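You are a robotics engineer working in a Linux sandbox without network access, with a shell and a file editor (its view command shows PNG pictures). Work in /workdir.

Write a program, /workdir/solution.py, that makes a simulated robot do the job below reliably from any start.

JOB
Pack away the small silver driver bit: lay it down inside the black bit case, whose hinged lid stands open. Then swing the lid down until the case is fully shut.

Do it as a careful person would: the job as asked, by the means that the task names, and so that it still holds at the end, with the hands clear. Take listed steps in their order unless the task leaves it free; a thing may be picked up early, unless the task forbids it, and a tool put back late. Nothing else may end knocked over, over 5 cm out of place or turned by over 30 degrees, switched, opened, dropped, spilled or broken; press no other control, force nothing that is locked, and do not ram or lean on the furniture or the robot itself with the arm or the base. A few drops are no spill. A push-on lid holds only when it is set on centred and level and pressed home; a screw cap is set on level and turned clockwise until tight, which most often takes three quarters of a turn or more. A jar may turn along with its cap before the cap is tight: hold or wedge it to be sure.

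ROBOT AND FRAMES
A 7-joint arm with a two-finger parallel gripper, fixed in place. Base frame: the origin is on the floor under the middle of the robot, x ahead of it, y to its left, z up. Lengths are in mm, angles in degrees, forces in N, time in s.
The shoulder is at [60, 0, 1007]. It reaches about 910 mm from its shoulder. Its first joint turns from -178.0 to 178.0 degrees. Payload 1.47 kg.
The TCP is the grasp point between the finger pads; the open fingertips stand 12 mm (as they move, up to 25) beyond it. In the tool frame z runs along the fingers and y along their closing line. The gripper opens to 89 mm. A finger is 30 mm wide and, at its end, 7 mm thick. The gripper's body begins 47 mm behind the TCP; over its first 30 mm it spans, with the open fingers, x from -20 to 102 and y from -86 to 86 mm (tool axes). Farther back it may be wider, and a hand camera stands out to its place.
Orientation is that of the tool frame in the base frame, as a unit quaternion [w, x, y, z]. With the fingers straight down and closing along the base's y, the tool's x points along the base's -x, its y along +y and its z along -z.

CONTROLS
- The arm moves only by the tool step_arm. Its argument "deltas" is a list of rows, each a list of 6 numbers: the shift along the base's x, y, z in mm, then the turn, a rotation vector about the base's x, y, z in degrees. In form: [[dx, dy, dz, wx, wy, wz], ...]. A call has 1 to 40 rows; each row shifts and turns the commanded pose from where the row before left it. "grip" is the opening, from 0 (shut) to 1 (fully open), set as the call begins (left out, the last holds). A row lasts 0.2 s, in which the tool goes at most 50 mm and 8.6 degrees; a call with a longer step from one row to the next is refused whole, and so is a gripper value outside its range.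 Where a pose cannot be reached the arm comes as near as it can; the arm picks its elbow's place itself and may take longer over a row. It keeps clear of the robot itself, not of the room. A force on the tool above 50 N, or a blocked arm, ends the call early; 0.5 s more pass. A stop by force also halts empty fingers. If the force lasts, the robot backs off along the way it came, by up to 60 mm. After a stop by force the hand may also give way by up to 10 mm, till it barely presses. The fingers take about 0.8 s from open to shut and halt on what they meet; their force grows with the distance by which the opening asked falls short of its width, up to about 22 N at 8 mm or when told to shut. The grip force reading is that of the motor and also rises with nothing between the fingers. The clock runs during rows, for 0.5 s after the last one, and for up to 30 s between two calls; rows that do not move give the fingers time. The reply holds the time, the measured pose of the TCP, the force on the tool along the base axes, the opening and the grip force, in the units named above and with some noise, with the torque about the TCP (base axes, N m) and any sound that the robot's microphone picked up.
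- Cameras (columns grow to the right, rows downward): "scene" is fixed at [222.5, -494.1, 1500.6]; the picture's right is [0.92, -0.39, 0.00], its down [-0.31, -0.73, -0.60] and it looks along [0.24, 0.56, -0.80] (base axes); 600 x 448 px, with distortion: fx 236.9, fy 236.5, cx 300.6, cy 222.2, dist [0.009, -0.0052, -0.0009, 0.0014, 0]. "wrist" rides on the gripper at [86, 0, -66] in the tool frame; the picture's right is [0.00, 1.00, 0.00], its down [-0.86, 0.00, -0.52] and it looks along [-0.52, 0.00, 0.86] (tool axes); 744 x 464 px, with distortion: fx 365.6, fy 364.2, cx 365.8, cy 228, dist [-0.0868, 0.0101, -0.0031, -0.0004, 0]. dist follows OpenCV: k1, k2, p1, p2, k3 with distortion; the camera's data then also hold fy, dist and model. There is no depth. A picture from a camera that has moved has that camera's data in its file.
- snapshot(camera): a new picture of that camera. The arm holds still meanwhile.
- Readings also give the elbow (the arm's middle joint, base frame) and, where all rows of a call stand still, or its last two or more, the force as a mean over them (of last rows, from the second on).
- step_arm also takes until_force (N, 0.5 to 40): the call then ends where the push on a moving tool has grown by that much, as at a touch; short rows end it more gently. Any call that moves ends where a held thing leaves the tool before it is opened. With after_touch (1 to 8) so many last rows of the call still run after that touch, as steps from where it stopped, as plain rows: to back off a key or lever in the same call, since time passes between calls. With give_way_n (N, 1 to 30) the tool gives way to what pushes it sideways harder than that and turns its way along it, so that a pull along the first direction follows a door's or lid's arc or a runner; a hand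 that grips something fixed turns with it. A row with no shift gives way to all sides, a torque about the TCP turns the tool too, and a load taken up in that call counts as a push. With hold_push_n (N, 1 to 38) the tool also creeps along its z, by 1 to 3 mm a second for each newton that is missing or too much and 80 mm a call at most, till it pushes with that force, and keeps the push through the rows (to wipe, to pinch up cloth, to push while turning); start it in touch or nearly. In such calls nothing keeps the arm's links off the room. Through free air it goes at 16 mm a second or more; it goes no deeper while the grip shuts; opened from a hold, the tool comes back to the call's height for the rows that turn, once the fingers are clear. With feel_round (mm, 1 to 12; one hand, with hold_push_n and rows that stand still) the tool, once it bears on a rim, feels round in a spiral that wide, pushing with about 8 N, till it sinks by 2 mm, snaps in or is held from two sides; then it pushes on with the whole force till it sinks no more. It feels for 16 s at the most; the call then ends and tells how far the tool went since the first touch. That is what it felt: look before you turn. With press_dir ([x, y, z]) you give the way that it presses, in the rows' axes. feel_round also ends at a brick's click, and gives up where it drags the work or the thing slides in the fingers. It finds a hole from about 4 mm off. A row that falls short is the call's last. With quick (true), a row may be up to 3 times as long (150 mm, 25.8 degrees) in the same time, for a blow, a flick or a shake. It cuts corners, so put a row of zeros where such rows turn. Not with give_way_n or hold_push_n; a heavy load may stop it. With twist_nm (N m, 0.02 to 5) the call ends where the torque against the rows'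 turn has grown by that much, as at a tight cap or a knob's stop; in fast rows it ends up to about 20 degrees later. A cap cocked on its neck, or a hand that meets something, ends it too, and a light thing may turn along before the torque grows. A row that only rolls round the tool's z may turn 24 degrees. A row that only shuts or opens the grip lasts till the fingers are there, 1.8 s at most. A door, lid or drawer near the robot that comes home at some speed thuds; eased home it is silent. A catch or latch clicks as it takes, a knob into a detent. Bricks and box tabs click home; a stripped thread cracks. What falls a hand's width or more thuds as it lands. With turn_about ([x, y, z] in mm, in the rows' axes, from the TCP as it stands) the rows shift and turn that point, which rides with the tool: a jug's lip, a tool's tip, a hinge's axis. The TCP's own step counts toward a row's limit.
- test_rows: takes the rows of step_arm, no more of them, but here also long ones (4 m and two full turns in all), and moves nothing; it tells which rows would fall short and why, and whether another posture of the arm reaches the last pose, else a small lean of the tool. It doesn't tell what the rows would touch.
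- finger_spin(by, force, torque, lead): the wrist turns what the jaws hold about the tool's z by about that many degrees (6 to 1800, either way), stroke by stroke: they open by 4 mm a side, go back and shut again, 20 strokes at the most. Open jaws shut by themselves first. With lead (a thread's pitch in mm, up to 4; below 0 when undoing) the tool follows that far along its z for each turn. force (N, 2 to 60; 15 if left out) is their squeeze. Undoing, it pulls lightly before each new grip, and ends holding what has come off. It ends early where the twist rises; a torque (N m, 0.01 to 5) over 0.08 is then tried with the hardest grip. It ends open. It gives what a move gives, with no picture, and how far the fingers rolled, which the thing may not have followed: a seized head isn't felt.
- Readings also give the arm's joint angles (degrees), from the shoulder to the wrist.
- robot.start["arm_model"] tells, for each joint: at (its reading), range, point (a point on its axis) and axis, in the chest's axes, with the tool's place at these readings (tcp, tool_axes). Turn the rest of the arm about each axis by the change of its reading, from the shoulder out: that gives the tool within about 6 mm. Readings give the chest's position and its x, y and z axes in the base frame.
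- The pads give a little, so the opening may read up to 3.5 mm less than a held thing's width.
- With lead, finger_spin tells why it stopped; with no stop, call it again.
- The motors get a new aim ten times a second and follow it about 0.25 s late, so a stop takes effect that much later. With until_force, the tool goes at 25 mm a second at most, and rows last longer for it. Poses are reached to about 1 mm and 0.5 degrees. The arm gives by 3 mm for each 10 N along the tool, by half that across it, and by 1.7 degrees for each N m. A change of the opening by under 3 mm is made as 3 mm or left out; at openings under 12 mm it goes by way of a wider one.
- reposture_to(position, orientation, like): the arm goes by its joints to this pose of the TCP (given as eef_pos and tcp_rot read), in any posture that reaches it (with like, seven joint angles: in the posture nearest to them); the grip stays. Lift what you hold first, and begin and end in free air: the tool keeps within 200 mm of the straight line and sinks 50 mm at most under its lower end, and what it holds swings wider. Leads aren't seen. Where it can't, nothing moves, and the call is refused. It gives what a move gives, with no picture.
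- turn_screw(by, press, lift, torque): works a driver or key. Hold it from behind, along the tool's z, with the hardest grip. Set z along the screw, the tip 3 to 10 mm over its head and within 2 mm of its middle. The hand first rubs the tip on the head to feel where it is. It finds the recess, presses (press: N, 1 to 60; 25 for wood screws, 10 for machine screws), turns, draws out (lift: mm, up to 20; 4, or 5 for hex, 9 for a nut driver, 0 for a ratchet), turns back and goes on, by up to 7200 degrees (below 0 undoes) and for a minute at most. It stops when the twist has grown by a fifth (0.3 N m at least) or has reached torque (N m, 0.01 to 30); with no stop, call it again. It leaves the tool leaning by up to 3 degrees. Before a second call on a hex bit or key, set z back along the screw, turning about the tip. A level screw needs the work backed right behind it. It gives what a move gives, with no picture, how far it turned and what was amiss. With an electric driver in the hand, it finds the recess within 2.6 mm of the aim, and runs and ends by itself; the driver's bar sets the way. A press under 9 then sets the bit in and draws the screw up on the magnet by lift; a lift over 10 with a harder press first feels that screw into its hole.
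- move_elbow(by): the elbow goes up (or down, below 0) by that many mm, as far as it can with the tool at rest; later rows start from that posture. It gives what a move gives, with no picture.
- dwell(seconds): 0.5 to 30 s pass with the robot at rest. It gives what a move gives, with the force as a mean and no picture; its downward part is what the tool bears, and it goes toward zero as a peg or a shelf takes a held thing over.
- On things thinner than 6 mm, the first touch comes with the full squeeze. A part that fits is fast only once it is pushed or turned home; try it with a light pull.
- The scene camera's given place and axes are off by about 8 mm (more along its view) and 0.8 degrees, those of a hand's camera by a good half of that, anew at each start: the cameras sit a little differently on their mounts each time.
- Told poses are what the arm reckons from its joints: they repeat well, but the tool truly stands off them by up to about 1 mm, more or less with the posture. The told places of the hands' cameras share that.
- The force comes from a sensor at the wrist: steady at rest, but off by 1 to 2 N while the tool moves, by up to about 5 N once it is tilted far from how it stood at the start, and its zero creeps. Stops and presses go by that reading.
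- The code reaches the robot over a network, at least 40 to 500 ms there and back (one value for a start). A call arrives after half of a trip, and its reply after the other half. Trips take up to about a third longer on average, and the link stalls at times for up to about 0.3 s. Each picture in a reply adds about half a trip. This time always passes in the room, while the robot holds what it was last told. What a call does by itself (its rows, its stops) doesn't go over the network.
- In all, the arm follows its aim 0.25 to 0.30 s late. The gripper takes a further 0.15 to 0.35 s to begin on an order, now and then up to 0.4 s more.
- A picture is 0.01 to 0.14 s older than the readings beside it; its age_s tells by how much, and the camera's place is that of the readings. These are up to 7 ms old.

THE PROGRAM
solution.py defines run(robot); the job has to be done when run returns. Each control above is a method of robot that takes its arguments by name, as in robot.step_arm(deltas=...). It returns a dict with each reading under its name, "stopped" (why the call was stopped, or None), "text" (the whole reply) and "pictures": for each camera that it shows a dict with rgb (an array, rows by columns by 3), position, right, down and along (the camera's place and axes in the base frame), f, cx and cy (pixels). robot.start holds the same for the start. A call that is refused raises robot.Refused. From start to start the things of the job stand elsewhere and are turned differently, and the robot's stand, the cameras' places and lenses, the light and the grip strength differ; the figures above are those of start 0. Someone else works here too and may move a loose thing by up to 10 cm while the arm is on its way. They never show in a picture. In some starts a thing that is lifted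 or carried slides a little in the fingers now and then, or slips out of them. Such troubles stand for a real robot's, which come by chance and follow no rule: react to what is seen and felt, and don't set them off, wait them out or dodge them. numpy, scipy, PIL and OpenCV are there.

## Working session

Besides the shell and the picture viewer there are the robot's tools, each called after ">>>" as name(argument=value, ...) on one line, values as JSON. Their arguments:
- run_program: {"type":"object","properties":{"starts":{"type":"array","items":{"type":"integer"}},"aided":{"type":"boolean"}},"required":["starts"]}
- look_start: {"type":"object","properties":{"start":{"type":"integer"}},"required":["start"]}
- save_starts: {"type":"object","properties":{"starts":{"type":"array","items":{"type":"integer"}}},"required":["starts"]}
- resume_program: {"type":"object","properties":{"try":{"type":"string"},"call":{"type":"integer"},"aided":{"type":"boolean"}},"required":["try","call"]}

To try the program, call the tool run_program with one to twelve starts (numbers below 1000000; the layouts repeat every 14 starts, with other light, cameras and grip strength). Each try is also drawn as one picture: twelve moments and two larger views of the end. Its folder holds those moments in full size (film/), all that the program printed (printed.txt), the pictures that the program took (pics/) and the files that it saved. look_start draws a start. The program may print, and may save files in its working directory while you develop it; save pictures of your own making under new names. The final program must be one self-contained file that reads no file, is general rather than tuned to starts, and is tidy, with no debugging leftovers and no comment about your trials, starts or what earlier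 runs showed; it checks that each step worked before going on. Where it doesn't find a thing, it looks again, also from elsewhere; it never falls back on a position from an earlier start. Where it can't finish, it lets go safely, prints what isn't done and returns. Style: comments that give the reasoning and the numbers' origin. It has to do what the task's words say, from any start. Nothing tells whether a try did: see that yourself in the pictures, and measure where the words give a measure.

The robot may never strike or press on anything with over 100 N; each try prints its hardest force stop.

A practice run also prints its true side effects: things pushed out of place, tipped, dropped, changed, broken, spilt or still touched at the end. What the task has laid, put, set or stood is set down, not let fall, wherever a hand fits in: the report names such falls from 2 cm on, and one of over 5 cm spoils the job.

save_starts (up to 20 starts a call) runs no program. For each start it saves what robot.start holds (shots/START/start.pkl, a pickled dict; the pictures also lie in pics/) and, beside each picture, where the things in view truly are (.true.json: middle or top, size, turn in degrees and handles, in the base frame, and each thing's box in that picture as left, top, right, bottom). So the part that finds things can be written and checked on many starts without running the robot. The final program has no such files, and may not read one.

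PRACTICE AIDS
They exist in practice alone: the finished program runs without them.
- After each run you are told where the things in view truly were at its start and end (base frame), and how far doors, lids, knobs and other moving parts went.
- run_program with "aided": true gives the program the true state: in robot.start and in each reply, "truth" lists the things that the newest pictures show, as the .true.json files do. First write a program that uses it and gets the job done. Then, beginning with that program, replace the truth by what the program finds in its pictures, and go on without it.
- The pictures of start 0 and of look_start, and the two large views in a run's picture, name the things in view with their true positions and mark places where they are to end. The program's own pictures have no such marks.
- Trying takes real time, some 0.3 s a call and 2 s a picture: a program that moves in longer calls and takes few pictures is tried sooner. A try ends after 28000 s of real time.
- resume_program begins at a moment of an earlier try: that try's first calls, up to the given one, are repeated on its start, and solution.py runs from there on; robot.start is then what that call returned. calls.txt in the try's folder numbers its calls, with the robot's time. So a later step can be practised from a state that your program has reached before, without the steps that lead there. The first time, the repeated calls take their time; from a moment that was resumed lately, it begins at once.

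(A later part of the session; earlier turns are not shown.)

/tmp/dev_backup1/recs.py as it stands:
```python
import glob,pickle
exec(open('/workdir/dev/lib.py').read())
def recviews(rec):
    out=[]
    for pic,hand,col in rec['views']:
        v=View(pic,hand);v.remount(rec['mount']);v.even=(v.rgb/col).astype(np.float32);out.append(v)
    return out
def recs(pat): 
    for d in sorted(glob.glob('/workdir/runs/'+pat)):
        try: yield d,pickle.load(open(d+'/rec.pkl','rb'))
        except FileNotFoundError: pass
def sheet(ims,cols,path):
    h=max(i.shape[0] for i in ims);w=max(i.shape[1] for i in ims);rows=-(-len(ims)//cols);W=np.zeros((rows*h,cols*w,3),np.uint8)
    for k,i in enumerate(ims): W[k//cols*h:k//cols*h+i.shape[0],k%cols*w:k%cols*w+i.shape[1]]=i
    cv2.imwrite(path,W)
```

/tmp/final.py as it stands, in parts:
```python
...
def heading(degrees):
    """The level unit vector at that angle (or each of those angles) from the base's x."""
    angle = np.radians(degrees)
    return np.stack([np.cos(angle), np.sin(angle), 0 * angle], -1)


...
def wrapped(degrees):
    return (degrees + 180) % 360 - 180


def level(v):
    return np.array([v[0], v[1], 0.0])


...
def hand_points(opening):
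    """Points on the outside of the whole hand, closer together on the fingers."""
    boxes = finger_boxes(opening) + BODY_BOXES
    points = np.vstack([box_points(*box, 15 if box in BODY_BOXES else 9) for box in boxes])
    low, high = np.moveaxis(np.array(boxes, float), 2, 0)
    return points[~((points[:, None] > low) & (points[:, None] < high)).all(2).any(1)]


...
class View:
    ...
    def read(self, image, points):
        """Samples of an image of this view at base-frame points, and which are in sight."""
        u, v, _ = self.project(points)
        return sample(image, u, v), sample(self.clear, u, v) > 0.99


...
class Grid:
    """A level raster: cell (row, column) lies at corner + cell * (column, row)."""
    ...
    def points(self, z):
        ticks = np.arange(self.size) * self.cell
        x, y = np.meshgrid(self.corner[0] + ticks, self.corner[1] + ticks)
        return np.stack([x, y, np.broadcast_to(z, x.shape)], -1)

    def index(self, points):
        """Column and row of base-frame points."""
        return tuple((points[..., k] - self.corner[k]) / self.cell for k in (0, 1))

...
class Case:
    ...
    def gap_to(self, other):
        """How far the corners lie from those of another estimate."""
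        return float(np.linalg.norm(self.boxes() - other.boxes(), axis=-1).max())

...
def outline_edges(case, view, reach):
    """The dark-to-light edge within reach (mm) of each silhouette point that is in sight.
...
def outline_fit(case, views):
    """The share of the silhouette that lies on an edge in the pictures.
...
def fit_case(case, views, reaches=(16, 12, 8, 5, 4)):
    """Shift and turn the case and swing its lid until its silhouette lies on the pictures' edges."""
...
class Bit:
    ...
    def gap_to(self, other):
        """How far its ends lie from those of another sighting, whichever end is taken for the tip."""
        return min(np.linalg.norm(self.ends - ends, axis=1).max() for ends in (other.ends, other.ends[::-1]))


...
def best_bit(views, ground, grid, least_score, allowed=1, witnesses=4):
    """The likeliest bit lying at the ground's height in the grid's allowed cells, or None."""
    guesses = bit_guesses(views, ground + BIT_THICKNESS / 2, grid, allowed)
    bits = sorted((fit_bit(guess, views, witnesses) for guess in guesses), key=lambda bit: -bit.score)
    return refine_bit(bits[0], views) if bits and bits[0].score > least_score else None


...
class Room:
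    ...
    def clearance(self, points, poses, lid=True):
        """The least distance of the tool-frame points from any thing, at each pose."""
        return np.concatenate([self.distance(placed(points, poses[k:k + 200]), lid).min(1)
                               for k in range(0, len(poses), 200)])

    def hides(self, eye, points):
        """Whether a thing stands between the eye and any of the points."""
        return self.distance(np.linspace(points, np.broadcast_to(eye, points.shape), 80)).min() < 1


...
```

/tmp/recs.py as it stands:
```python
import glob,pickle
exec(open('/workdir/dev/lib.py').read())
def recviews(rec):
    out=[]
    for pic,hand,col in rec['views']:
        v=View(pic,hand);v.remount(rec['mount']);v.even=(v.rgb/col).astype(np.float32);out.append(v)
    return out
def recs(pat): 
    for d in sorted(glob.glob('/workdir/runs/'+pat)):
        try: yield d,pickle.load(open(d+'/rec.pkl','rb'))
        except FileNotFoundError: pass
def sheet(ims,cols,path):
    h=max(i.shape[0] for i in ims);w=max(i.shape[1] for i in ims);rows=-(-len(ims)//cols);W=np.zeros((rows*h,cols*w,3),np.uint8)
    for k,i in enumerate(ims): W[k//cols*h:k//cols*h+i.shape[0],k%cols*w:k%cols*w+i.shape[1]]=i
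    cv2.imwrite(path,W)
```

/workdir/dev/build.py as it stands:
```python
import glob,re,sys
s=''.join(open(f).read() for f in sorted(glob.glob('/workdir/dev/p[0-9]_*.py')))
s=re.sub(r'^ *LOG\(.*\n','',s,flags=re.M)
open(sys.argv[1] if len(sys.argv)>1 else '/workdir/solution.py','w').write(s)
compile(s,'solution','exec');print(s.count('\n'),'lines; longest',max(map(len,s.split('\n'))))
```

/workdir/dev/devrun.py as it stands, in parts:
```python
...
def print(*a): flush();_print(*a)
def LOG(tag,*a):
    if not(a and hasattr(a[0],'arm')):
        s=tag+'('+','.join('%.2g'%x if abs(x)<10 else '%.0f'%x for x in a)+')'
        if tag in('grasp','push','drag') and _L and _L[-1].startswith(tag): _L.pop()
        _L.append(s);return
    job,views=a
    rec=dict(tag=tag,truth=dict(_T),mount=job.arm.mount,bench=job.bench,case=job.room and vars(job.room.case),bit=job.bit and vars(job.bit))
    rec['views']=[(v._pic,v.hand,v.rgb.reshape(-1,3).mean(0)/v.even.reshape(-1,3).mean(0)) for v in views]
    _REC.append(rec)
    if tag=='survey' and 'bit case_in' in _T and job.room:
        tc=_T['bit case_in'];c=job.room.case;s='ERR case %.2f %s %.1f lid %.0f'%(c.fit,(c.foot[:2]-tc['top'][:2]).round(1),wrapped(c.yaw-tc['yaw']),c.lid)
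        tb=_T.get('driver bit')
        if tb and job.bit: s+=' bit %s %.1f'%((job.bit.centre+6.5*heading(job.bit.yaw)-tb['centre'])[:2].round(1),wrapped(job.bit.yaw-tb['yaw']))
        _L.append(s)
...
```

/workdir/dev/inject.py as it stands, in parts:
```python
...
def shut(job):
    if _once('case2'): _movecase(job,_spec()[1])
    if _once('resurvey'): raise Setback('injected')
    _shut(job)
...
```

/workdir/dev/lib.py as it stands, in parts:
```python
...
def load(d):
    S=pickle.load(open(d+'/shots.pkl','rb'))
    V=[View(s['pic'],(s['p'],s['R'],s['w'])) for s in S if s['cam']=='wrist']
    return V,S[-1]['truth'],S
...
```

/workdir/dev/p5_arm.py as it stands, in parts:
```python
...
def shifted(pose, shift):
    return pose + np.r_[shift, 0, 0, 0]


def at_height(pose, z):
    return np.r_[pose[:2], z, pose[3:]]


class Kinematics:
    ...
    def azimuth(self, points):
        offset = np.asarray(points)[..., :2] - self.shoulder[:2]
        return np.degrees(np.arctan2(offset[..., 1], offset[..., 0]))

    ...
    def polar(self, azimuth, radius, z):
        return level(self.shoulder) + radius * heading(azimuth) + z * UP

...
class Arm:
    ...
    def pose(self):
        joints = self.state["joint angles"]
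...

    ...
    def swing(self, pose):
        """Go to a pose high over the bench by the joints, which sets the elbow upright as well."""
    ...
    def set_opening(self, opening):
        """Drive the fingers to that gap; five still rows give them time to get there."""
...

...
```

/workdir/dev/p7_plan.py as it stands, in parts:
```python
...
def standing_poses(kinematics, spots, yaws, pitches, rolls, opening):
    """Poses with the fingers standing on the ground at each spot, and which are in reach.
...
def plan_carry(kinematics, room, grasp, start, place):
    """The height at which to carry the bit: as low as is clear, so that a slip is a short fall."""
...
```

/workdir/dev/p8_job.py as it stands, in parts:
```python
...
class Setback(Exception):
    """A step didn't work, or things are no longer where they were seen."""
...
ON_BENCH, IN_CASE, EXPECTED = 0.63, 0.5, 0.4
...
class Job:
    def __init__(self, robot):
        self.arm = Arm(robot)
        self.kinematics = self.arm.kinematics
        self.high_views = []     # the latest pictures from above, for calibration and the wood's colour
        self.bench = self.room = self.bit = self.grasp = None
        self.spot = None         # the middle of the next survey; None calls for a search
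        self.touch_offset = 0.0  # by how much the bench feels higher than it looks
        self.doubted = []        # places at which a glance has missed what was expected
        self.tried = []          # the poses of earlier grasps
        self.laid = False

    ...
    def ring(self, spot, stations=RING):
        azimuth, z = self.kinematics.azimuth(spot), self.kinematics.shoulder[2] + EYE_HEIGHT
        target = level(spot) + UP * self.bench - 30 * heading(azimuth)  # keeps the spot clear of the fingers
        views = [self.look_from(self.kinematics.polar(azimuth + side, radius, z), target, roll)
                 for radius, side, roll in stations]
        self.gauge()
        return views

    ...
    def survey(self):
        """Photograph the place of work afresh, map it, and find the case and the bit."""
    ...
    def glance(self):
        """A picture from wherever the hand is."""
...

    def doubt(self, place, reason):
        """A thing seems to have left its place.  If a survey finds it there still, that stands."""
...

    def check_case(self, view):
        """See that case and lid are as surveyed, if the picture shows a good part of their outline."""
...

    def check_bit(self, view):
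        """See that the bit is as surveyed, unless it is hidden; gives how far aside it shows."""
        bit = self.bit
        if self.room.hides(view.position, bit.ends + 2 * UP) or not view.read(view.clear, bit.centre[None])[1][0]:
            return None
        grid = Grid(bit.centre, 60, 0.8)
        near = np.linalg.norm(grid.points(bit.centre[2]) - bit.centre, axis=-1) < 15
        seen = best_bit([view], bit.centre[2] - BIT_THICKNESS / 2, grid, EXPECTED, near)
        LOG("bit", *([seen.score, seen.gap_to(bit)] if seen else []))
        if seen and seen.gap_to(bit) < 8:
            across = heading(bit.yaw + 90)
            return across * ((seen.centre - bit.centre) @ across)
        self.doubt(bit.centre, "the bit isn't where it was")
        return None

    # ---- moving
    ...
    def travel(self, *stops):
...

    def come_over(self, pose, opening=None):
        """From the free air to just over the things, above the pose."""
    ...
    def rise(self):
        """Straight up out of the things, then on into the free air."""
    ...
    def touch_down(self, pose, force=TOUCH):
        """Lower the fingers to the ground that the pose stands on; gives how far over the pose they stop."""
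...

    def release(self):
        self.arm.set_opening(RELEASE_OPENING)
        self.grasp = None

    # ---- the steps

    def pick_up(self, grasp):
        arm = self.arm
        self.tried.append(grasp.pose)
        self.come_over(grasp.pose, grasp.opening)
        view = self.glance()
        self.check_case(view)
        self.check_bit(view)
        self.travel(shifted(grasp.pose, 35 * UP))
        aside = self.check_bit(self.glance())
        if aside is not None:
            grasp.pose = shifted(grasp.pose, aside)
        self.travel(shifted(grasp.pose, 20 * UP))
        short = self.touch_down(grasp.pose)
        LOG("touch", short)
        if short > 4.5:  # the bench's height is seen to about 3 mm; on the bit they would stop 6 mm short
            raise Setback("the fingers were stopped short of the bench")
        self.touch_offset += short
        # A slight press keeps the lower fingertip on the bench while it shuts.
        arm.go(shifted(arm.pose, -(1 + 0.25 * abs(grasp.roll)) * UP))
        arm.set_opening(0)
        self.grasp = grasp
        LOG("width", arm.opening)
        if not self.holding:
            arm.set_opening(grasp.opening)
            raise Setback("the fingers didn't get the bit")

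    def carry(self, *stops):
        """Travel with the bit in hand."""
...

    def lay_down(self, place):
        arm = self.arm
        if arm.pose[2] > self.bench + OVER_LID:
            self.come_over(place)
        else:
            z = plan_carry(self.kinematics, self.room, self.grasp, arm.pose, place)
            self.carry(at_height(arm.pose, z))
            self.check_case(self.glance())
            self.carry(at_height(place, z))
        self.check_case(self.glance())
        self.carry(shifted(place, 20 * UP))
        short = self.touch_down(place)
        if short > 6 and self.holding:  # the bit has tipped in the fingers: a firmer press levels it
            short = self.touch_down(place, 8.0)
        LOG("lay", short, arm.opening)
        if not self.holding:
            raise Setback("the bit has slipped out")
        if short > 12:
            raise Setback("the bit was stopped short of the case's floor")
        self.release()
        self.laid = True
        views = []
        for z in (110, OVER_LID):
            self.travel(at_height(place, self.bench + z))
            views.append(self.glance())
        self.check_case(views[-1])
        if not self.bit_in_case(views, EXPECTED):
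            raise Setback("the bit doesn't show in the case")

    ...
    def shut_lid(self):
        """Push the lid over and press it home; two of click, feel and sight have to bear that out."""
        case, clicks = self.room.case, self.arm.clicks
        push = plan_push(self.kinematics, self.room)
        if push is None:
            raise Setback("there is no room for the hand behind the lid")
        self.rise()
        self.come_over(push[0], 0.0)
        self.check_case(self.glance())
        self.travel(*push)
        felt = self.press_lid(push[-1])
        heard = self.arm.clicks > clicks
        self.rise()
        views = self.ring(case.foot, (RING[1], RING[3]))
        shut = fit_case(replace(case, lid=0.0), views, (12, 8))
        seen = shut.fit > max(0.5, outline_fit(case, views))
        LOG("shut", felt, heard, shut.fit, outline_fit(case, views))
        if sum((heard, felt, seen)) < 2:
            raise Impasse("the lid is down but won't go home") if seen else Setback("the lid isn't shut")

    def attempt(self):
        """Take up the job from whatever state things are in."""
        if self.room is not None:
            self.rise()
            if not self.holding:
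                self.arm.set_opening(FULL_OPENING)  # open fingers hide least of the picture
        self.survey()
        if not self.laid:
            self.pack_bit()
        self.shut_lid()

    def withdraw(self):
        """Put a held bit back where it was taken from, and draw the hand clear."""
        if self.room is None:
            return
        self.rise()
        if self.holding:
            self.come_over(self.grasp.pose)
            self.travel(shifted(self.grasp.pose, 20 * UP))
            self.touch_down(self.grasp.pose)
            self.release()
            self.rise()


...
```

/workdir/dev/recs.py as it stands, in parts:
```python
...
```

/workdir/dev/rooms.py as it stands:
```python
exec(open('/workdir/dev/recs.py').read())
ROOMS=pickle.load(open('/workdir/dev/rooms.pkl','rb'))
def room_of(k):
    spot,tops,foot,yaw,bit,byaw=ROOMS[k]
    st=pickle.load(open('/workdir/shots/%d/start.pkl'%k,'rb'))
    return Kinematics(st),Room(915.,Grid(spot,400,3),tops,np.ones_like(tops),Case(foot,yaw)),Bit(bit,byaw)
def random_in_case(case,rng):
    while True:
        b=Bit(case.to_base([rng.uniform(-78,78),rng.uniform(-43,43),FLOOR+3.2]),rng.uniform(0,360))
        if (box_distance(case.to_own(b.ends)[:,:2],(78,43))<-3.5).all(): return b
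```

>>> run_program(starts=[150], aided=true)

```text
start 150: the program ran to its end; ended at 151 s after 92 calls; force stops 0; side effects: none; picture: runs/021_start150/film.png
truly, at the start (base frame, mm): driver bit middle [453.0, -427.0, 918.0], turned 105.0 degrees; bit case top [584.0, -370.0, 919.0], turned 134.0 degrees; bit case lid middle [543.0, -410.0, 1016.0], turned to 90.1 degrees (shut 0.0, open 105.0); spray trigger middle [238.0, -625.0, 1155.0], turned to -0.0 degrees (shut 0.0, open 20.0)
truly, at the end (base frame, mm): driver bit middle [457.0, -426.0, 918.0], turned 104.0 degrees; bit case top [605.0, -367.0, 919.0], turned 135.0 degrees; bit case lid middle [605.0, -367.0, 972.0], turned to -0.0 degrees (shut 0.0, open 105.0); pack five release button middle [402.0, -527.0, 982.0], slid to -0.0 (shut 0.0, open 4.0); pack four release button middle [392.0, -522.0, 948.0], slid to -0.0 (shut 0.0, open 4.0); battery pack middle [361.0, -561.0, 990.0], turned -140.0 degrees; battery charger middle [563.0, -554.0, 944.0], turned -135.0 degrees; battery pack middle [357.0, -562.0, 940.0], turned -131.0 degrees; bit case middle [605.0, -367.0, 940.0], turned 135.0 degrees; drill guide middle [721.0, -601.0, 974.0], turned -135.0 degrees; pencil cup middle [626.0, -718.0, 955.0], turned -135.0 degrees; flat carpenter pencil middle [626.0, -718.0, 1007.0], turned -135.0 degrees; spray bottle middle [211.0, -652.0, 1062.0], turned -135.0 degrees; timber wedge middle [741.0, -235.0, 944.0], turned -131.0 degrees; hand sander middle [804.0, -370.0, 984.0], turned -130.0 degrees; battery charger cord middle [733.0, -769.0, 921.0]
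truly, parts that move: bit case lid turns from 0 (shut) to 105 (open) degrees: 90.1 at the start, -0 to 90.1 on the way, -0 at the end; spray trigger turns from 0 (shut) to 20 (open) degrees: -0 at the start, -0 to -0 on the way, -0 at the end; pack five release button slides from 0 (shut) to 4 (open) mm: -0 at the start, -0 to -0 on the way, -0 at the end; pack four release button slides from 0 (shut) to 4 (open) mm: -0 at the start, -0 to -0 on the way, -0 at the end
[ 453. -427.  918.] 105.0
(7, 7, 1.2, 0, 90) short -0.5 True [1.1, -0.2, 2.0] [1.5, 1.0, 3.8] want [-11.6  -3.1] got [-13.  -2.] 0.0
(7, 7, 3, 0, 90) short -0.4 False [-1.0, 1.2, 4.5] [-1.9, -0.9, 6.7] want [11.6  3.1] got [10.  1.] -1.0
(7, 7, 1.2, 0, 0) short -0.5 True [0.1, -0.1, 1.9] [0.5, -1.1, 2.3] want [-2.9 11.6] got [-2. 11.] 0.0
(7, 7, 3, 0, 0) short -0.4 True [1.0, -0.7, 3.5] [-0.6, 2.7, 7.4] want [  2.9 -11.6] got [  3. -10.] 0.0
(7, 7, 1.2, 90, 90) short -1.0 True [0.1, -0.2, 1.7] [0.3, -0.2, 1.3] want [11.6  2.9] got [-2.  0.] 0.0
(7, 7, 3, 90, 90) short -1.0 True [0.6, 1.1, 4.0] [0.5, -0.3, 5.6] want [11.6  2.9] got [2. 1.] 0.0
(25, 4, 1.2, 90, 90) short 8.9 True [-0.2, -0.4, 3.1] [-1.3, -0.8, 5.3] want [11.6  2.9] got [0. 0.] 0.0
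(25, 1, 1.2, 90, 90) short 7.9 False [-0.6, 1.4, 4.7] [-0.3, 0.0, 0.1] want [11.6  2.9] got [0. 0.] 0.0
(25, 1, 3, 90, 0) short 8.5 True [0.0, -0.7, 3.4] [-0.4, 0.0, 1.6] want [  2.9 -11.6] got [0. 0.] 0.0
(0, 15, 1.2, 0, 90) short -0.4 True [0.5, -0.5, 2.1] [0.6, 0.6, 4.2] want [11.6  2.9] got [5. 2.] 0.0
(0, 15, 0.3, 0, 0) short -0.4 True [0.5, -0.3, -0.1] [0.8, 0.5, 2.0] want [  2.9 -11.6] got [ 1. -2.] 0.0
```

```bash
cd /workdir; cat > /tmp/a.py <<'E'
exec(open('/workdir/dev/rooms.py').read())
for k in sorted(ROOMS):
    K,room,bit=room_of(k)
    out=[]
    for rel in (0,30,60,90):
      for pitch in (7,25):
        best=-99
        for side in (0,180):
          for s in (1,-1):
            yaw=np.array([bit.yaw+rel+side]);pt=np.array([s*pitch])
            p,ok=standing_poses(K,(bit.centre+3*UP)[None]-s*14*heading(yaw),yaw,pt,np.array([0.]),0.)
            if ok[0]: best=max(best,room.clearance(hand_points(0.),p)[0])
        out.append(int(best))
    print(k,out)
E
python /tmp/a.py
```

```text
0 [20, 23, 22, 29, 1, 19, 30, 17]
1 [-1, 5, 10, 19, 18, 22, 16, 19]
2 [16, 18, 3, 17, 3, 14, -3, -1]
3 [35, 40, 27, 40, 32, 34, 31, 36]
4 [0, -4, 0, -40, 0, -40, -5, -2]
5 [13, 3, 2, 5, 2, 0, 2, 2]
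6 [13, 23, 25, 31, 25, 33, 9, 32]
7 [9, 14, 7, 15, 9, 11, -40, 21]
8 [3, 5, -12, -3, -17, -15, -17, -9]
9 [8, 14, 3, 6, 2, -2, 4, -4]
10 [11, 21, 20, 21, 11, 28, 14, 14]
11 [6, 3, -6, 1, -5, -8, -3, -17]
12 [19, 10, 19, 7, 11, 5, 10, 12]
13 [13, 24, 11, 12, 14, 24, 26, 30]
```

```bash
cd /workdir; cat > solution.py <<'E'
import glob,pickle
exec(open('/workdir/dev/rooms.py').read())
np.set_printoptions(legacy='1.25',suppress=True,precision=1)
def run(robot):
    arm=Arm(robot);K=arm.kinematics;_,room,_=room_of(3)
    def bit():
        for cam in ('wrist','scene'):
            r=robot.snapshot(camera=cam)
            for t in r['truth']:
                if t['name']=='driver bit': return np.array(t['centre'],float),t['yaw']
    c=ROOMS[3][4];home=c.copy()
    arm.go(at_height(arm.pose,1290),step=30)
    arm.swing(np.r_[K.polar(K.azimuth(c),450,1260),K.azimuth(c),0,0]);arm.set_opening(0)
    arm.go(np.r_[c[:2],1100,K.azimuth(c),0,0]);c,y=bit()
    for pitch,beyond,side,rel,dirn in [(7,0,0,90,90),(7,0,0,90,0),(15,0,0,90,90),(25,0,0,90,90),(25,0,0,90,0),(25,2,0,90,90),(25,-2,0,90,90),(25,4,0,90,90),(15,4,0,90,90),
          (15,0,0,45,90),(15,0,2,45,90),(15,0,-2,45,0),(15,0,0,0,90),(15,0,2,0,90),(15,0,4,0,90),(15,0,4,0,0),(25,0,2,0,0),(7,0,2,0,0)]:
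        centre=c-6.5*heading(y)
        yaw=np.array([y+rel+(0 if abs(wrapped(y+rel-K.azimuth(c)))<90 else 180)])
        tc=15*np.cos(np.radians(pitch))-beyond
        p,ok=standing_poses(K,(level(centre)+UP*(915+6.35)+side*heading(y+90))[None]-tc*heading(yaw),yaw,np.array([pitch]),np.array([0.]),0.)
        p=p[0];cl=room.clearance(hand_points(0.),p[None])[0]
        arm.go(at_height(p,max(arm.pose[2],950)),step=25,guard=None);arm.go(shifted(p,8*UP),guard=8)
        arm.go(shifted(p,-10*UP),guard=2.5,step=5);short=arm.pose[2]-p[2]
        d=heading(y+dirn)*12
        if d@(home-c)<0: d=-d
        a=shifted(p,(short-1.5)*UP)
        arm.go(a);f0=arm.state['contact_force']
        ok=arm.go(shifted(a,d),guard=12,step=4);f1=arm.state['contact_force']
        arm.go(at_height(arm.pose,975))
        c2,y2=bit()
        print((pitch,beyond,side,rel,dirn),'cl %.0f short %.1f'%(cl,short),f1,'lead %.1f'%(d@heading(yaw[0])),'got',round((c2-c)@d/12,1),wrapped(y2-y))
        c,y=c2,y2
E
```

```text
(no output)
```

>>> run_program(starts=[143], aided=true)

```text
start 143: the program ran to its end; ended at 202 s after 131 calls; force stops 0; side effects: none; picture: runs/022_start143/film.png
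truly, at the start (base frame, mm): driver bit middle [361.0, -375.0, 918.0], turned 103.0 degrees; bit case top [513.0, -309.0, 919.0], turned -77.0 degrees; bit case lid middle [568.0, -296.0, 1016.0], turned to 90.1 degrees (shut 0.0, open 105.0); spray trigger middle [203.0, -589.0, 1155.0], turned to -0.0 degrees (shut 0.0, open 20.0); pack five release button middle [366.0, -492.0, 982.0], slid to -0.0 (shut 0.0, open 4.0); battery pack middle [326.0, -526.0, 990.0], turned -140.0 degrees; pack four release button middle [357.0, -487.0, 948.0], slid to -0.0 (shut 0.0, open 4.0); battery pack middle [322.0, -527.0, 940.0], turned -131.0 degrees; bit case middle [513.0, -309.0, 940.0], turned -77.0 degrees; spray bottle middle [175.0, -617.0, 1062.0], turned -135.0 degrees; battery charger middle [527.0, -519.0, 944.0], turned -135.0 degrees
truly, at the end (base frame, mm): driver bit middle [360.0, -376.0, 918.0], turned 104.0 degrees; bit case top [517.0, -307.0, 919.0], turned -75.0 degrees; bit case lid middle [571.0, -292.0, 1016.0], turned to 90.1 degrees (shut 0.0, open 105.0); pack four release button middle [356.0, -487.0, 948.0], slid to -0.0 (shut 0.0, open 4.0); battery pack middle [317.0, -530.0, 990.0], turned -141.0 degrees; battery pack middle [322.0, -527.0, 940.0], turned -131.0 degrees; bit case middle [517.0, -307.0, 940.0], turned -75.0 degrees; battery charger middle [527.0, -519.0, 944.0], turned -135.0 degrees; spray bottle middle [175.0, -617.0, 1062.0], turned -135.0 degrees; drill guide middle [686.0, -566.0, 974.0], turned -135.0 degrees; flat carpenter pencil middle [590.0, -683.0, 1007.0], turned -135.0 degrees; pencil cup middle [590.0, -683.0, 955.0], turned -135.0 degrees; timber wedge middle [705.0, -200.0, 944.0], turned -131.0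 degrees; hand sander middle [768.0, -335.0, 984.0], turned -130.0 degrees
truly, parts that move: bit case lid turns from 0 (shut) to 105 (open) degrees: 90.1 at the start, 90.1 to 90.1 on the way, 90.1 at the end; spray trigger turns from 0 (shut) to 20 (open) degrees: -0 at the start, -0 to -0 on the way, -0 at the end; pack five release button slides from 0 (shut) to 4 (open) mm: -0 at the start, -0 to -0 on the way, -0 at the end; pack four release button slides from 0 (shut) to 4 (open) mm: -0 at the start, -0 to -0 on the way, -0 at the end
(7, 0, 0, 90, 90) cl 28 short 0.3 [0.0, -0.3, -0.4] lead -12.0 got 5.8 0.0
(7, 0, 0, 90, 0) cl 28 short 0.2 [-1.0, 3.7, 6.4] lead 0.0 got 6.3 0.0
(15, 0, 0, 90, 90) cl 19 short 0.5 [-0.4, -0.2, -0.4] lead 12.0 got -2.2 0.0
(25, 0, 0, 90, 90) cl -40 short 0.3 [-0.5, -0.1, 2.2] lead 12.0 got 3.1 0.0
(25, 0, 0, 90, 0) cl -40 short 0.2 [0.0, 2.0, 5.6] lead 0.0 got 9.0 0.0
(25, 2, 0, 90, 90) cl -40 short -0.7 [0.0, -0.1, 0.1] lead 12.0 got -1.0 0.0
(25, -2, 0, 90, 90) cl 0 short -6.0 [-3.9, -1.4, 6.0] lead 12.0 got 15.5 0.0
(25, 4, 0, 90, 90) cl 4 short -1.4 [1.7, 0.4, 5.1] lead -12.0 got 11.2 1.0
(15, 4, 0, 90, 90) cl 18 short -0.4 [-0.4, -0.2, 0.0] lead 12.0 got -3.2 0.0
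(15, 0, 0, 45, 90) cl 16 short 0.2 [-2.2, -0.7, 5.3] lead 8.5 got 12.1 0.0
(15, 0, 2, 45, 90) cl 21 short 0.2 [0.1, 0.1, -0.3] lead -8.5 got 4.4 0.0
(15, 0, -2, 45, 0) cl 20 short 0.0 [0.4, -2.6, 4.7] lead -8.5 got 7.3 0.0
(15, 0, 0, 0, 90) cl -12 short 0.1 [3.2, 1.5, 5.6] lead 0.0 got 4.1 0.0
(15, 0, 2, 0, 90) cl -18 short 0.1 [-3.7, 0.5, 6.2] lead -0.0 got 6.1 0.0
(15, 0, 4, 0, 90) cl -14 short 0.1 [2.7, 0.7, 1.5] lead 0.0 got 3.2 0.0
(15, 0, 4, 0, 0) cl -17 short 0.0 [-0.1, -3.1, 4.7] lead -12.0 got 7.5 0.0
(25, 0, 2, 0, 0) cl -18 short 0.2 [-1.0, 2.5, 6.8] lead 12.0 got 0.0 0.0
(7, 0, 2, 0, 0) cl -4 short 0.4 [-0.7, 2.0, 5.3] lead 12.0 got -0.2 0.0
```

```bash
cd /workdir; cat > /tmp/a.py <<'E'
exec(open('/workdir/dev/recs.py').read())
from multiprocessing import Pool
def one(d):
    rng=np.random.default_rng(1)
    try: R=pickle.load(open(d+'/rec.pkl','rb'))
    except Exception: return []
    out=[]
    for k,r in enumerate(R):
        if r['tag']!='glance' or not r['case'] or 'bit case_in' not in r['truth']: continue
        c=Case(**r['case']);t=r['truth']['bit case_in']
        if np.linalg.norm(c.foot[:2]-t['top'][:2])>5 or abs(wrapped(c.yaw-t['yaw']))>2: continue
        v=recviews(r)[0]
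        if r['views'][0][1][0][2]<915+80: continue
        for dist in (0,12,20,35,70):
            cc=replace(c,foot=c.foot+dist*heading(rng.uniform(0,360)))
            n=len(outline_edges(cc,v,7)[0])
            if n<40: continue
            s=fit_case(cc,[v],(8,5,4));s2=fit_case(cc,[v],(6,))
            out.append((d[-12:],k,dist,n,outline_fit(cc,[v]),s.fit,s.gap_to(cc),s2.fit,s2.gap_to(cc)))
    return out
if __name__=='__main__':
    ds=[d for d in sorted(glob.glob('/workdir/runs/0[12]*')) if int(d.split('/')[-1][:3])>=15]
    with Pool(4) as p: O=sum(p.map(one,ds),[])
    pickle.dump(O,open('/tmp/O.pkl','wb'))
    A=np.array([o[2:] for o in O])
    for dist in (0,12,20,35,70):
        a=A[A[:,0]==dist]
        cur=(a[:,3]<.33)|(a[:,4]>9)
        print(dist,len(a),'cur',cur.mean().round(3),[(th,(cur&(a[:,2]<th)).mean().round(3)) for th in (.3,.35,.4,.45,.5)],'six',[((a[:,5]<th)|(a[:,6]>9)).mean().round(3) for th in (.33,.4,.45)])
    for o in O:
        if o[2]==0 and (o[5]<.4 or o[6]>8): print(o[:4],np.round(o[4:],2))
E
nproc; time python /tmp/a.py
```

```text
2
0 129 cur 0.008 [(0.3, np.float64(0.0)), (0.35, np.float64(0.0)), (0.4, np.float64(0.0)), (0.45, np.float64(0.0)), (0.5, np.float64(0.0))] six [np.float64(0.008), np.float64(0.008), np.float64(0.039)]
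12 130 cur 0.954 [(0.3, np.float64(0.823)), (0.35, np.float64(0.846)), (0.4, np.float64(0.869)), (0.45, np.float64(0.9)), (0.5, np.float64(0.923))] six [np.float64(0.631), np.float64(0.692), np.float64(0.777)]
20 127 cur 0.89 [(0.3, np.float64(0.764)), (0.35, np.float64(0.787)), (0.4, np.float64(0.795)), (0.45, np.float64(0.819)), (0.5, np.float64(0.85))] six [np.float64(0.717), np.float64(0.795), np.float64(0.874)]
35 129 cur 0.946 [(0.3, np.float64(0.946)), (0.35, np.float64(0.946)), (0.4, np.float64(0.946)), (0.45, np.float64(0.946)), (0.5, np.float64(0.946))] six [np.float64(0.938), np.float64(0.953), np.float64(0.961)]
70 108 cur 0.991 [(0.3, np.float64(0.991)), (0.35, np.float64(0.991)), (0.4, np.float64(0.991)), (0.45, np.float64(0.991)), (0.5, np.float64(0.991))] six [np.float64(0.991), np.float64(0.991), np.float64(0.991)]
('017_start109', 7, 0, 64) [0.36 0.4  7.33 0.42 2.76]
('020_start150', 3, 0, 57) [ 0.56  0.49 33.35  0.49 17.67]
real	0m30.454s
user	0m59.196s
sys	0m0.874s
```

```bash
cd /workdir; cp dev/loader.txt solution.py; python - <<'E'
import re
p='/workdir/dev/p8_job.py';s=open(p).read()
def rep(a,b):
    global s
    assert s.count(a)==1,(s.count(a),a)
    s=s.replace(a,b)
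rep('''        target = level(spot) + UP * self.bench - 30 * heading(azimuth)  # keeps the spot clear of the fingers
''','''        # Aiming short keeps the spot clear of the fingers, which reach to mid-picture when shut.
        target = level(spot) + UP * self.bench - (140 if self.holding else 30) * heading(azimuth)
''')
rep('''    def check_bit(self, view):
        """See that the bit is as surveyed, unless it is hidden; gives how far aside it shows."""
        bit = self.bit
        if self.room.hides(view.position, bit.ends + 2 * UP) or not view.read(view.clear, bit.centre[None])[1][0]:
            return None
        grid = Grid(bit.centre, 60, 0.8)
        near = np.linalg.norm(grid.points(bit.centre[2]) - bit.centre, axis=-1) < 15
        seen = best_bit([view], bit.centre[2] - BIT_THICKNESS / 2, grid, EXPECTED, near)
        LOG("bit", *([seen.score, seen.gap_to(bit)] if seen else []))
        if seen and seen.gap_to(bit) < 8:
            across = heading(bit.yaw + 90)
            return across * ((seen.centre - bit.centre) @ across)
        self.doubt(bit.centre, "the bit isn't where it was")
        return None
''','''    def sight_bit(self, view):
        """The bit as the picture shows it at its surveyed place, or None."""
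        bit = self.bit
        grid = Grid(bit.centre, 60, 0.8)
        near = np.linalg.norm(grid.points(bit.centre[2]) - bit.centre, axis=-1) < 15
        seen = best_bit([view], bit.centre[2] - BIT_THICKNESS / 2, grid, EXPECTED, near)
        LOG("bit", *([seen.score, seen.gap_to(bit)] if seen else []))
        return seen if seen and seen.gap_to(bit) < 8 else None

    def check_bit(self, view):
        """See that the bit is as surveyed, unless it is hidden."""
        in_sight = view.read(view.clear, self.bit.centre[None])[1][0]
        if in_sight and not self.room.hides(view.position, self.bit.ends + 2 * UP) and not self.sight_bit(view):
            self.doubt(self.bit.centre, "the bit isn't where it was")
''')
rep('''        self.tried.append(grasp.pose)
        self.come_over(grasp.pose, grasp.opening)
        view = self.glance()
        self.check_case(view)
        self.check_bit(view)
        self.travel(shifted(grasp.pose, 35 * UP))
        aside = self.check_bit(self.glance())
        if aside is not None:
            grasp.pose = shifted(grasp.pose, aside)
''','''        self.come_over(grasp.pose, grasp.opening)
        view = self.glance()
        self.check_case(view)
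        self.check_bit(view)
        self.tried.append(grasp.pose)
        self.travel(shifted(grasp.pose, 35 * UP))
        seen = self.sight_bit(self.glance())
        if seen:  # from this near, the picture shows best how far to one side the bit lies
            across = heading(self.bit.yaw + 90)
            grasp.pose = shifted(grasp.pose, across * ((seen.centre - self.bit.centre) @ across))
''')
rep('''            raise Setback("the fingers didn't get the bit")
''','''            raise Setback("the fingers didn't get the bit")
        self.tried.pop()
''')
rep("self.tried = []          # the poses of earlier grasps","self.tried = []          # the poses of grasps that have failed")
rep('''    def lay_down(self, place):
        arm = self.arm
        if arm.pose[2] > self.bench + OVER_LID:
            self.come_over(place)
        else:
            z = plan_carry(self.kinematics, self.room, self.grasp, arm.pose, place)
            self.carry(at_height(arm.pose, z))
            self.check_case(self.glance())
            self.carry(at_height(place, z))
        self.check_case(self.glance())
        self.carry(shifted(place, 20 * UP))
        short = self.touch_down(place)
        if short > 6 and self.holding:  # the bit has tipped in the fingers: a firmer press levels it
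            short = self.touch_down(place, 8.0)
        LOG("lay", short, arm.opening)
        if not self.holding:
            raise Setback("the bit has slipped out")
        if short > 12:
            raise Setback("the bit was stopped short of the case's floor")
        self.release()
        self.laid = True
''','''    def carry_over(self, pose, watch=False):
        """Bring the bit to above the pose; with watch, keep an eye on the case on the way."""
        if self.arm.pose[2] > self.kinematics.shoulder[2] + FREE_AIR - 20:
            self.come_over(pose)
        else:
            z = plan_carry(self.kinematics, self.room, self.grasp, self.arm.pose, pose)
            self.carry(at_height(self.arm.pose, z))
            if watch:
                self.check_case(self.glance())
            self.carry(at_height(pose, z))
        if watch:
            self.check_case(self.glance())

    def set_down(self, pose):
        """Lower the bit until it is felt to lie on the ground, and only then let go."""
        self.carry(shifted(pose, 20 * UP))
        short = self.touch_down(pose)
        if short > 6 and self.holding:  # the bit has tipped in the fingers: a firmer press levels it
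            short = self.touch_down(pose, 8.0)
        LOG("lay", short, self.arm.opening)
        if not self.holding:
            raise Setback("the bit has slipped out")
        if short > 12:
            raise Setback("the bit was stopped short of the ground")
        self.arm.set_opening(RELEASE_OPENING)
        self.grasp = None

    def put_back(self):
        """Return a held bit to where it was taken from, rather than swing it about high up."""
        try:
            if self.holding:
                self.carry_over(self.grasp.pose)
                self.set_down(self.grasp.pose)
        except Setback as setback:
            print(f"The bit can't be put back: {setback}.")

    def lay_down(self, place):
        self.carry_over(place, watch=True)
        self.set_down(place)
        self.laid = True
''')
rep('''    def release(self):
        self.arm.set_opening(RELEASE_OPENING)
        self.grasp = None

''','')
rep('''        if self.room is not None:
            self.rise()
            if not self.holding:
                self.arm.set_opening(FULL_OPENING)  # open fingers hide least of the picture
        self.survey()
''','''        self.withdraw()
        self.survey()
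''')
a=s.index('    def withdraw(self):');b=s.index('def run(robot):')
s=s[:a].rstrip()+'\n\n\n'+s[b:]
rep('''    def attempt(self):
''','''    def withdraw(self):
        """Empty the hand and draw it clear."""
        if self.room is not None:
            self.put_back()
            self.rise()
            if not self.holding:
                self.arm.set_opening(FULL_OPENING)  # open fingers hide least of the picture

    def attempt(self):
''')
rep('''        heard = self.arm.clicks > clicks
        self.rise()
''','''        heard = self.arm.clicks > clicks
        self.withdraw()
''')
open(p,'w').write(s)
E
python dev/build.py; python - <<'E'
import ast
src=open('/workdir/solution.py').read();t=ast.parse(src)
names=[n.id for n in ast.walk(t) if isinstance(n,ast.Name) and isinstance(n.ctx,ast.Load)]+[n.attr for n in ast.walk(t) if isinstance(n,ast.Attribute) and isinstance(n.ctx,ast.Load)]
for n in ast.walk(t):
    if isinstance(n,(ast.FunctionDef,ast.ClassDef)) and n.name not in names: print('unused def',n.name)
    if isinstance(n,ast.Name) and isinstance(n.ctx,ast.Store) and n.id not in names and n.id!='_': print('unused',n.id)
    if isinstance(n,ast.Attribute) and isinstance(n.ctx,ast.Store) and n.attr not in names: print('unused attr',n.attr)
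E
```

```text
1559 lines; longest 116
unused def __init__
unused def on_plane
unused def __init__
unused def __init__
unused def __init__
unused def __init__
unused def __init__
```

>>> run_program(starts=[200,201,202,203,204,205,206])

```text
start 200: the program ran to its end; ended at 174 s after 60 calls; force stops 0; side effects: none; picture: runs/023_start200/film.png
truly, at the start (base frame, mm): driver bit middle [481.0, -526.0, 918.0], turned 34.0 degrees; bit case top [521.0, -337.0, 919.0], turned -135.0 degrees; bit case lid middle [561.0, -378.0, 1016.0], turned to 90.1 degrees (shut 0.0, open 105.0)
truly, at the end (base frame, mm): bit case lid middle [521.0, -337.0, 972.0], turned to -0.0 degrees (shut 0.0, open 105.0); pack five release button middle [402.0, -527.0, 982.0], slid to -0.0 (shut 0.0, open 4.0); battery pack middle [361.0, -561.0, 990.0], turned -140.0 degrees; bit case middle [521.0, -337.0, 940.0], turned -135.0 degrees; pack four release button middle [392.0, -522.0, 948.0], slid to -0.0 (shut 0.0, open 4.0); battery pack middle [357.0, -562.0, 940.0], turned -131.0 degrees; battery charger middle [563.0, -555.0, 944.0], turned -135.0 degrees
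truly, parts that move: bit case lid turns from 0 (shut) to 105 (open) degrees: 90.1 at the start, -0 to 90.1 on the way, -0 at the end; pack five release button slides from 0 (shut) to 4 (open) mm: -0 at the start, -0 to -0 on the way, -0 at the end; pack four release button slides from 0 (shut) to 4 (open) mm: -0 at the start, -0 to -0 on the way, -0 at the end; spray trigger turns from 0 (shut) to 20 (open) degrees: -0 at the start, -0 to -0 on the way, -0 at the end
The bit lies in the case and the lid is shut.

start 201: the program ran to its end; ended at 163 s after 60 calls; force stops 0; side effects: none; picture: runs/023_start201/film.png
truly, at the start (base frame, mm): driver bit middle [468.0, -451.0, 918.0], turned 156.0 degrees; bit case top [523.0, -293.0, 919.0], turned -69.0 degrees; bit case lid middle [575.0, -273.0, 1016.0], turned to 90.1 degrees (shut 0.0, open 105.0)
truly, at the end (base frame, mm): bit case lid middle [522.0, -294.0, 972.0], turned to -0.0 degrees (shut 0.0, open 105.0); pack five release button middle [366.0, -492.0, 982.0], slid to -0.0 (shut 0.0, open 4.0); bit case middle [523.0, -294.0, 940.0], turned -69.0 degrees; spray trigger middle [203.0, -589.0, 1155.0], turned to -0.0 degrees (shut 0.0, open 20.0); battery pack middle [326.0, -526.0, 990.0], turned -140.0 degrees; pack four release button middle [357.0, -487.0, 948.0], slid to -0.0 (shut 0.0, open 4.0); battery pack middle [322.0, -527.0, 940.0], turned -131.0 degrees; battery charger middle [527.0, -519.0, 944.0], turned -135.0 degrees
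truly, parts that move: bit case lid turns from 0 (shut) to 105 (open) degrees: 90.1 at the start, -0 to 90.1 on the way, -0 at the end; pack five release button slides from 0 (shut) to 4 (open) mm: -0 at the start, -0 to -0 on the way, -0 at the end; pack four release button slides from 0 (shut) to 4 (open) mm: -0 at the start, -0 to -0 on the way, -0 at the end; spray trigger turns from 0 (shut) to 20 (open) degrees: -0 at the start, -0 to -0 on the way, -0 at the end; pack one release button slides from 0 (shut) to 4 (open) mm: -0 at the start, -0 to -0 on the way, -0 at the end; router bit turns from 0 (shut) to 360 (open) degrees: 0 at the start, 0 to 0 on the way, 0 at the end; router switch slides from 0 (shut) to 12 (open) mm: 0 at the start, 0 to 0 on the way, 0 at the end; fixings box latch turns from 0 (shut) to 100 (open) degrees: 0 at the start, 0 to 0 on the way, 0 at the end
The bit lies in the case and the lid is shut.

start 202: the program ran to its end; ended at 162 s after 60 calls; force stops 0; side effects: none; picture: runs/023_start202/film.png
truly, at the start (base frame, mm): driver bit middle [403.0, -397.0, 918.0], turned 44.0 degrees; bit case top [563.0, -314.0, 919.0], turned -121.0 degrees; bit case lid middle [611.0, -343.0, 1016.0], turned to 90.0 degrees (shut 0.0, open 105.0)
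truly, at the end (base frame, mm): bit case lid middle [562.0, -314.0, 972.0], turned to -0.0 degrees (shut 0.0, open 105.0); pack five release button middle [437.0, -492.0, 982.0], slid to -0.0 (shut 0.0, open 4.0); battery pack middle [396.0, -526.0, 990.0], turned -140.0 degrees; pack four release button middle [427.0, -487.0, 948.0], slid to -0.0 (shut 0.0, open 4.0); bit case middle [563.0, -314.0, 940.0], turned -121.0 degrees; battery pack middle [392.0, -527.0, 940.0], turned -131.0 degrees; battery charger middle [598.0, -519.0, 944.0], turned -135.0 degrees; spray bottle middle [246.0, -617.0, 1062.0], turned -135.0 degrees
truly, parts that move: bit case lid turns from 0 (shut) to 105 (open) degrees: 90 at the start, -0 to 90 on the way, -0 at the end; pack five release button slides from 0 (shut) to 4 (open) mm: -0 at the start, -0 to -0 on the way, -0 at the end; pack four release button slides from 0 (shut) to 4 (open) mm: -0 at the start, -0 to -0 on the way, -0 at the end; spray trigger turns from 0 (shut) to 20 (open) degrees: -0 at the start, -0 to -0 on the way, -0 at the end
The bit lies in the case and the lid is shut.

start 203: the program ran to its end; ended at 196 s after 61 calls; force stops 0; side effects: none; picture: runs/023_start203/film.png
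truly, at the start (base frame, mm): driver bit middle [434.0, -377.0, 918.0], turned -133.0 degrees; bit case lid middle [561.0, -421.0, 1016.0], turned to 90.1 degrees (shut 0.0, open 105.0); spray trigger middle [203.0, -589.0, 1155.0], turned to -0.0 degrees (shut 0.0, open 20.0); battery pack middle [326.0, -526.0, 990.0], turned -140.0 degrees; pack five release button middle [366.0, -492.0, 982.0], slid to -0.0 (shut 0.0, open 4.0); spray bottle middle [175.0, -617.0, 1062.0], turned -135.0 degrees; pack four release button middle [357.0, -487.0, 948.0], slid to -0.0 (shut 0.0, open 4.0); battery pack middle [322.0, -527.0, 940.0], turned -131.0 degrees
truly, at the end (base frame, mm): bit case lid middle [604.0, -383.0, 972.0], turned to -0.0 degrees (shut 0.0, open 105.0); pack five release button middle [366.0, -492.0, 982.0], slid to -0.0 (shut 0.0, open 4.0); battery pack middle [326.0, -526.0, 990.0], turned -140.0 degrees; pack four release button middle [357.0, -487.0, 948.0], slid to -0.0 (shut 0.0, open 4.0); battery pack middle [322.0, -527.0, 940.0], turned -131.0 degrees; battery charger middle [527.0, -519.0, 944.0], turned -135.0 degrees; bit case middle [603.0, -384.0, 940.0], turned 131.0 degrees; spray bottle middle [175.0, -617.0, 1062.0], turned -135.0 degrees
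truly, parts that move: bit case lid turns from 0 (shut) to 105 (open) degrees: 90.1 at the start, -0 to 90.1 on the way, -0 at the end; spray trigger turns from 0 (shut) to 20 (open) degrees: -0 at the start, -0 to -0 on the way, -0 at the end; pack five release button slides from 0 (shut) to 4 (open) mm: -0 at the start, -0 to -0 on the way, -0 at the end; pack four release button slides from 0 (shut) to 4 (open) mm: -0 at the start, -0 to -0 on the way, -0 at the end; router switch slides from 0 (shut) to 12 (open) mm: 0 at the start, 0 to 0 on the way, 0 at the end; router bit turns from 0 (shut) to 360 (open) degrees: 0 at the start, 0 to 0 on the way, 0 at the end; pack one release button slides from 0 (shut) to 4 (open) mm: -0 at the start, -0 to -0 on the way, -0 at the end
The bit lies in the case and the lid is shut.

start 204: the program ran to its end; ended at 164 s after 60 calls; force stops 0; side effects: none; picture: runs/023_start204/film.png
truly, at the start (base frame, mm): driver bit middle [621.0, -190.0, 918.0], turned -165.0 degrees; bit case top [671.0, 40.0, 919.0], turned 91.0 degrees; bit case lid middle [614.0, 38.0, 1016.0], turned to 90.1 degrees (shut 0.0, open 105.0)
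truly, at the end (base frame, mm): bit case lid middle [672.0, 40.0, 972.0], turned to -0.0 degrees (shut 0.0, open 105.0); spray trigger middle [660.0, -323.0, 1155.0], turned to -0.0 degrees (shut 0.0, open 20.0); pack five release button middle [707.0, -139.0, 982.0], slid to -0.0 (shut 0.0, open 4.0); battery pack middle [702.0, -192.0, 990.0], turned -95.0 degrees; pack four release button middle [696.0, -142.0, 948.0], slid to -0.0 (shut 0.0, open 4.0); bit case middle [671.0, 40.0, 940.0], turned 91.0 degrees; battery pack middle [700.0, -195.0, 940.0], turned -86.0 degrees; spray bottle middle [660.0, -362.0, 1062.0], turned -90.0 degrees
truly, parts that move: bit case lid turns from 0 (shut) to 105 (open) degrees: 90.1 at the start, -0 to 90.1 on the way, -0 at the end; pack five release button slides from 0 (shut) to 4 (open) mm: -0 at the start, -0 to -0 on the way, -0 at the end; spray trigger turns from 0 (shut) to 20 (open) degrees: -0 at the start, -0 to -0 on the way, -0 at the end; pack four release button slides from 0 (shut) to 4 (open) mm: -0 at the start, -0 to -0 on the way, -0 at the end; router bit turns from 0 (shut) to 360 (open) degrees: 0 at the start, 0 to 0 on the way, 0 at the end; pack one release button slides from 0 (shut) to 4 (open) mm: -0 at the start, -0 to -0 on the way, -0 at the end
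The bit lies in the case and the lid is shut.

start 205: the program ran to its end; ended at 186 s after 60 calls; force stops 0; side effects: none; picture: runs/023_start205/film.png
truly, at the start (base frame, mm): driver bit middle [407.0, -512.0, 918.0], turned -78.0 degrees; bit case top [492.0, -385.0, 919.0], turned -121.0 degrees; bit case lid middle [540.0, -414.0, 1016.0], turned to 90.0 degrees (shut 0.0, open 105.0)
truly, at the end (base frame, mm): bit case lid middle [492.0, -385.0, 972.0], turned to -0.0 degrees (shut 0.0, open 105.0); spray trigger middle [203.0, -660.0, 1155.0], turned to -0.0 degrees (shut 0.0, open 20.0); pack five release button middle [366.0, -562.0, 982.0], slid to -0.0 (shut 0.0, open 4.0); battery pack middle [326.0, -596.0, 990.0], turned -140.0 degrees; bit case middle [492.0, -385.0, 940.0], turned -121.0 degrees; pack four release button middle [357.0, -558.0, 948.0], slid to -0.0 (shut 0.0, open 4.0); battery pack middle [322.0, -598.0, 940.0], turned -131.0 degrees; battery charger middle [527.0, -590.0, 944.0], turned -135.0 degrees
truly, parts that move: bit case lid turns from 0 (shut) to 105 (open) degrees: 90 at the start, -0 to 90 on the way, -0 at the end; pack four release button slides from 0 (shut) to 4 (open) mm: -0 at the start, -0 to -0 on the way, -0 at the end; pack five release button slides from 0 (shut) to 4 (open) mm: -0 at the start, -0 to -0 on the way, -0 at the end; spray trigger turns from 0 (shut) to 20 (open) degrees: -0 at the start, -0 to -0 on the way, -0 at the end; router switch slides from 0 (shut) to 12 (open) mm: 0 at the start, 0 to 0 on the way, 0 at the end; pack one release button slides from 0 (shut) to 4 (open) mm: -0 at the start, -0 to -0 on the way, -0 at the end
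The bit lies in the case and the lid is shut.

start 206: the program ran to its end; ended at 239 s after 80 calls; force stops 0; side effects: none; picture: runs/023_start206/film.png
truly, at the start (base frame, mm): driver bit middle [453.0, -427.0, 918.0], turned 105.0 degrees; bit case top [584.0, -370.0, 919.0], turned 134.0 degrees; bit case lid middle [543.0, -410.0, 1016.0], turned to 90.1 degrees (shut 0.0, open 105.0)
truly, at the end (base frame, mm): bit case lid middle [585.0, -370.0, 972.0], turned to -0.0 degrees (shut 0.0, open 105.0); pack five release button middle [402.0, -527.0, 982.0], slid to -0.0 (shut 0.0, open 4.0); spray trigger middle [238.0, -625.0, 1155.0], turned to -0.0 degrees (shut 0.0, open 20.0); battery pack middle [361.0, -561.0, 990.0], turned -140.0 degrees; pack four release button middle [392.0, -522.0, 948.0], slid to -0.0 (shut 0.0, open 4.0); bit case middle [584.0, -370.0, 940.0], turned 134.0 degrees; battery pack middle [357.0, -562.0, 940.0], turned -131.0 degrees; battery charger middle [563.0, -554.0, 944.0], turned -135.0 degrees
truly, parts that move: bit case lid turns from 0 (shut) to 105 (open) degrees: 90.1 at the start, -0 to 90.1 on the way, -0 at the end; pack five release button slides from 0 (shut) to 4 (open) mm: -0 at the start, -0 to -0 on the way, -0 at the end; pack four release button slides from 0 (shut) to 4 (open) mm: -0 at the start, -0 to -0 on the way, -0 at the end; spray trigger turns from 0 (shut) to 20 (open) degrees: -0 at the start, -0 to -0 on the way, -0 at the end
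Setback: the case isn't as it was.
The bit lies in the case and the lid is shut.
```

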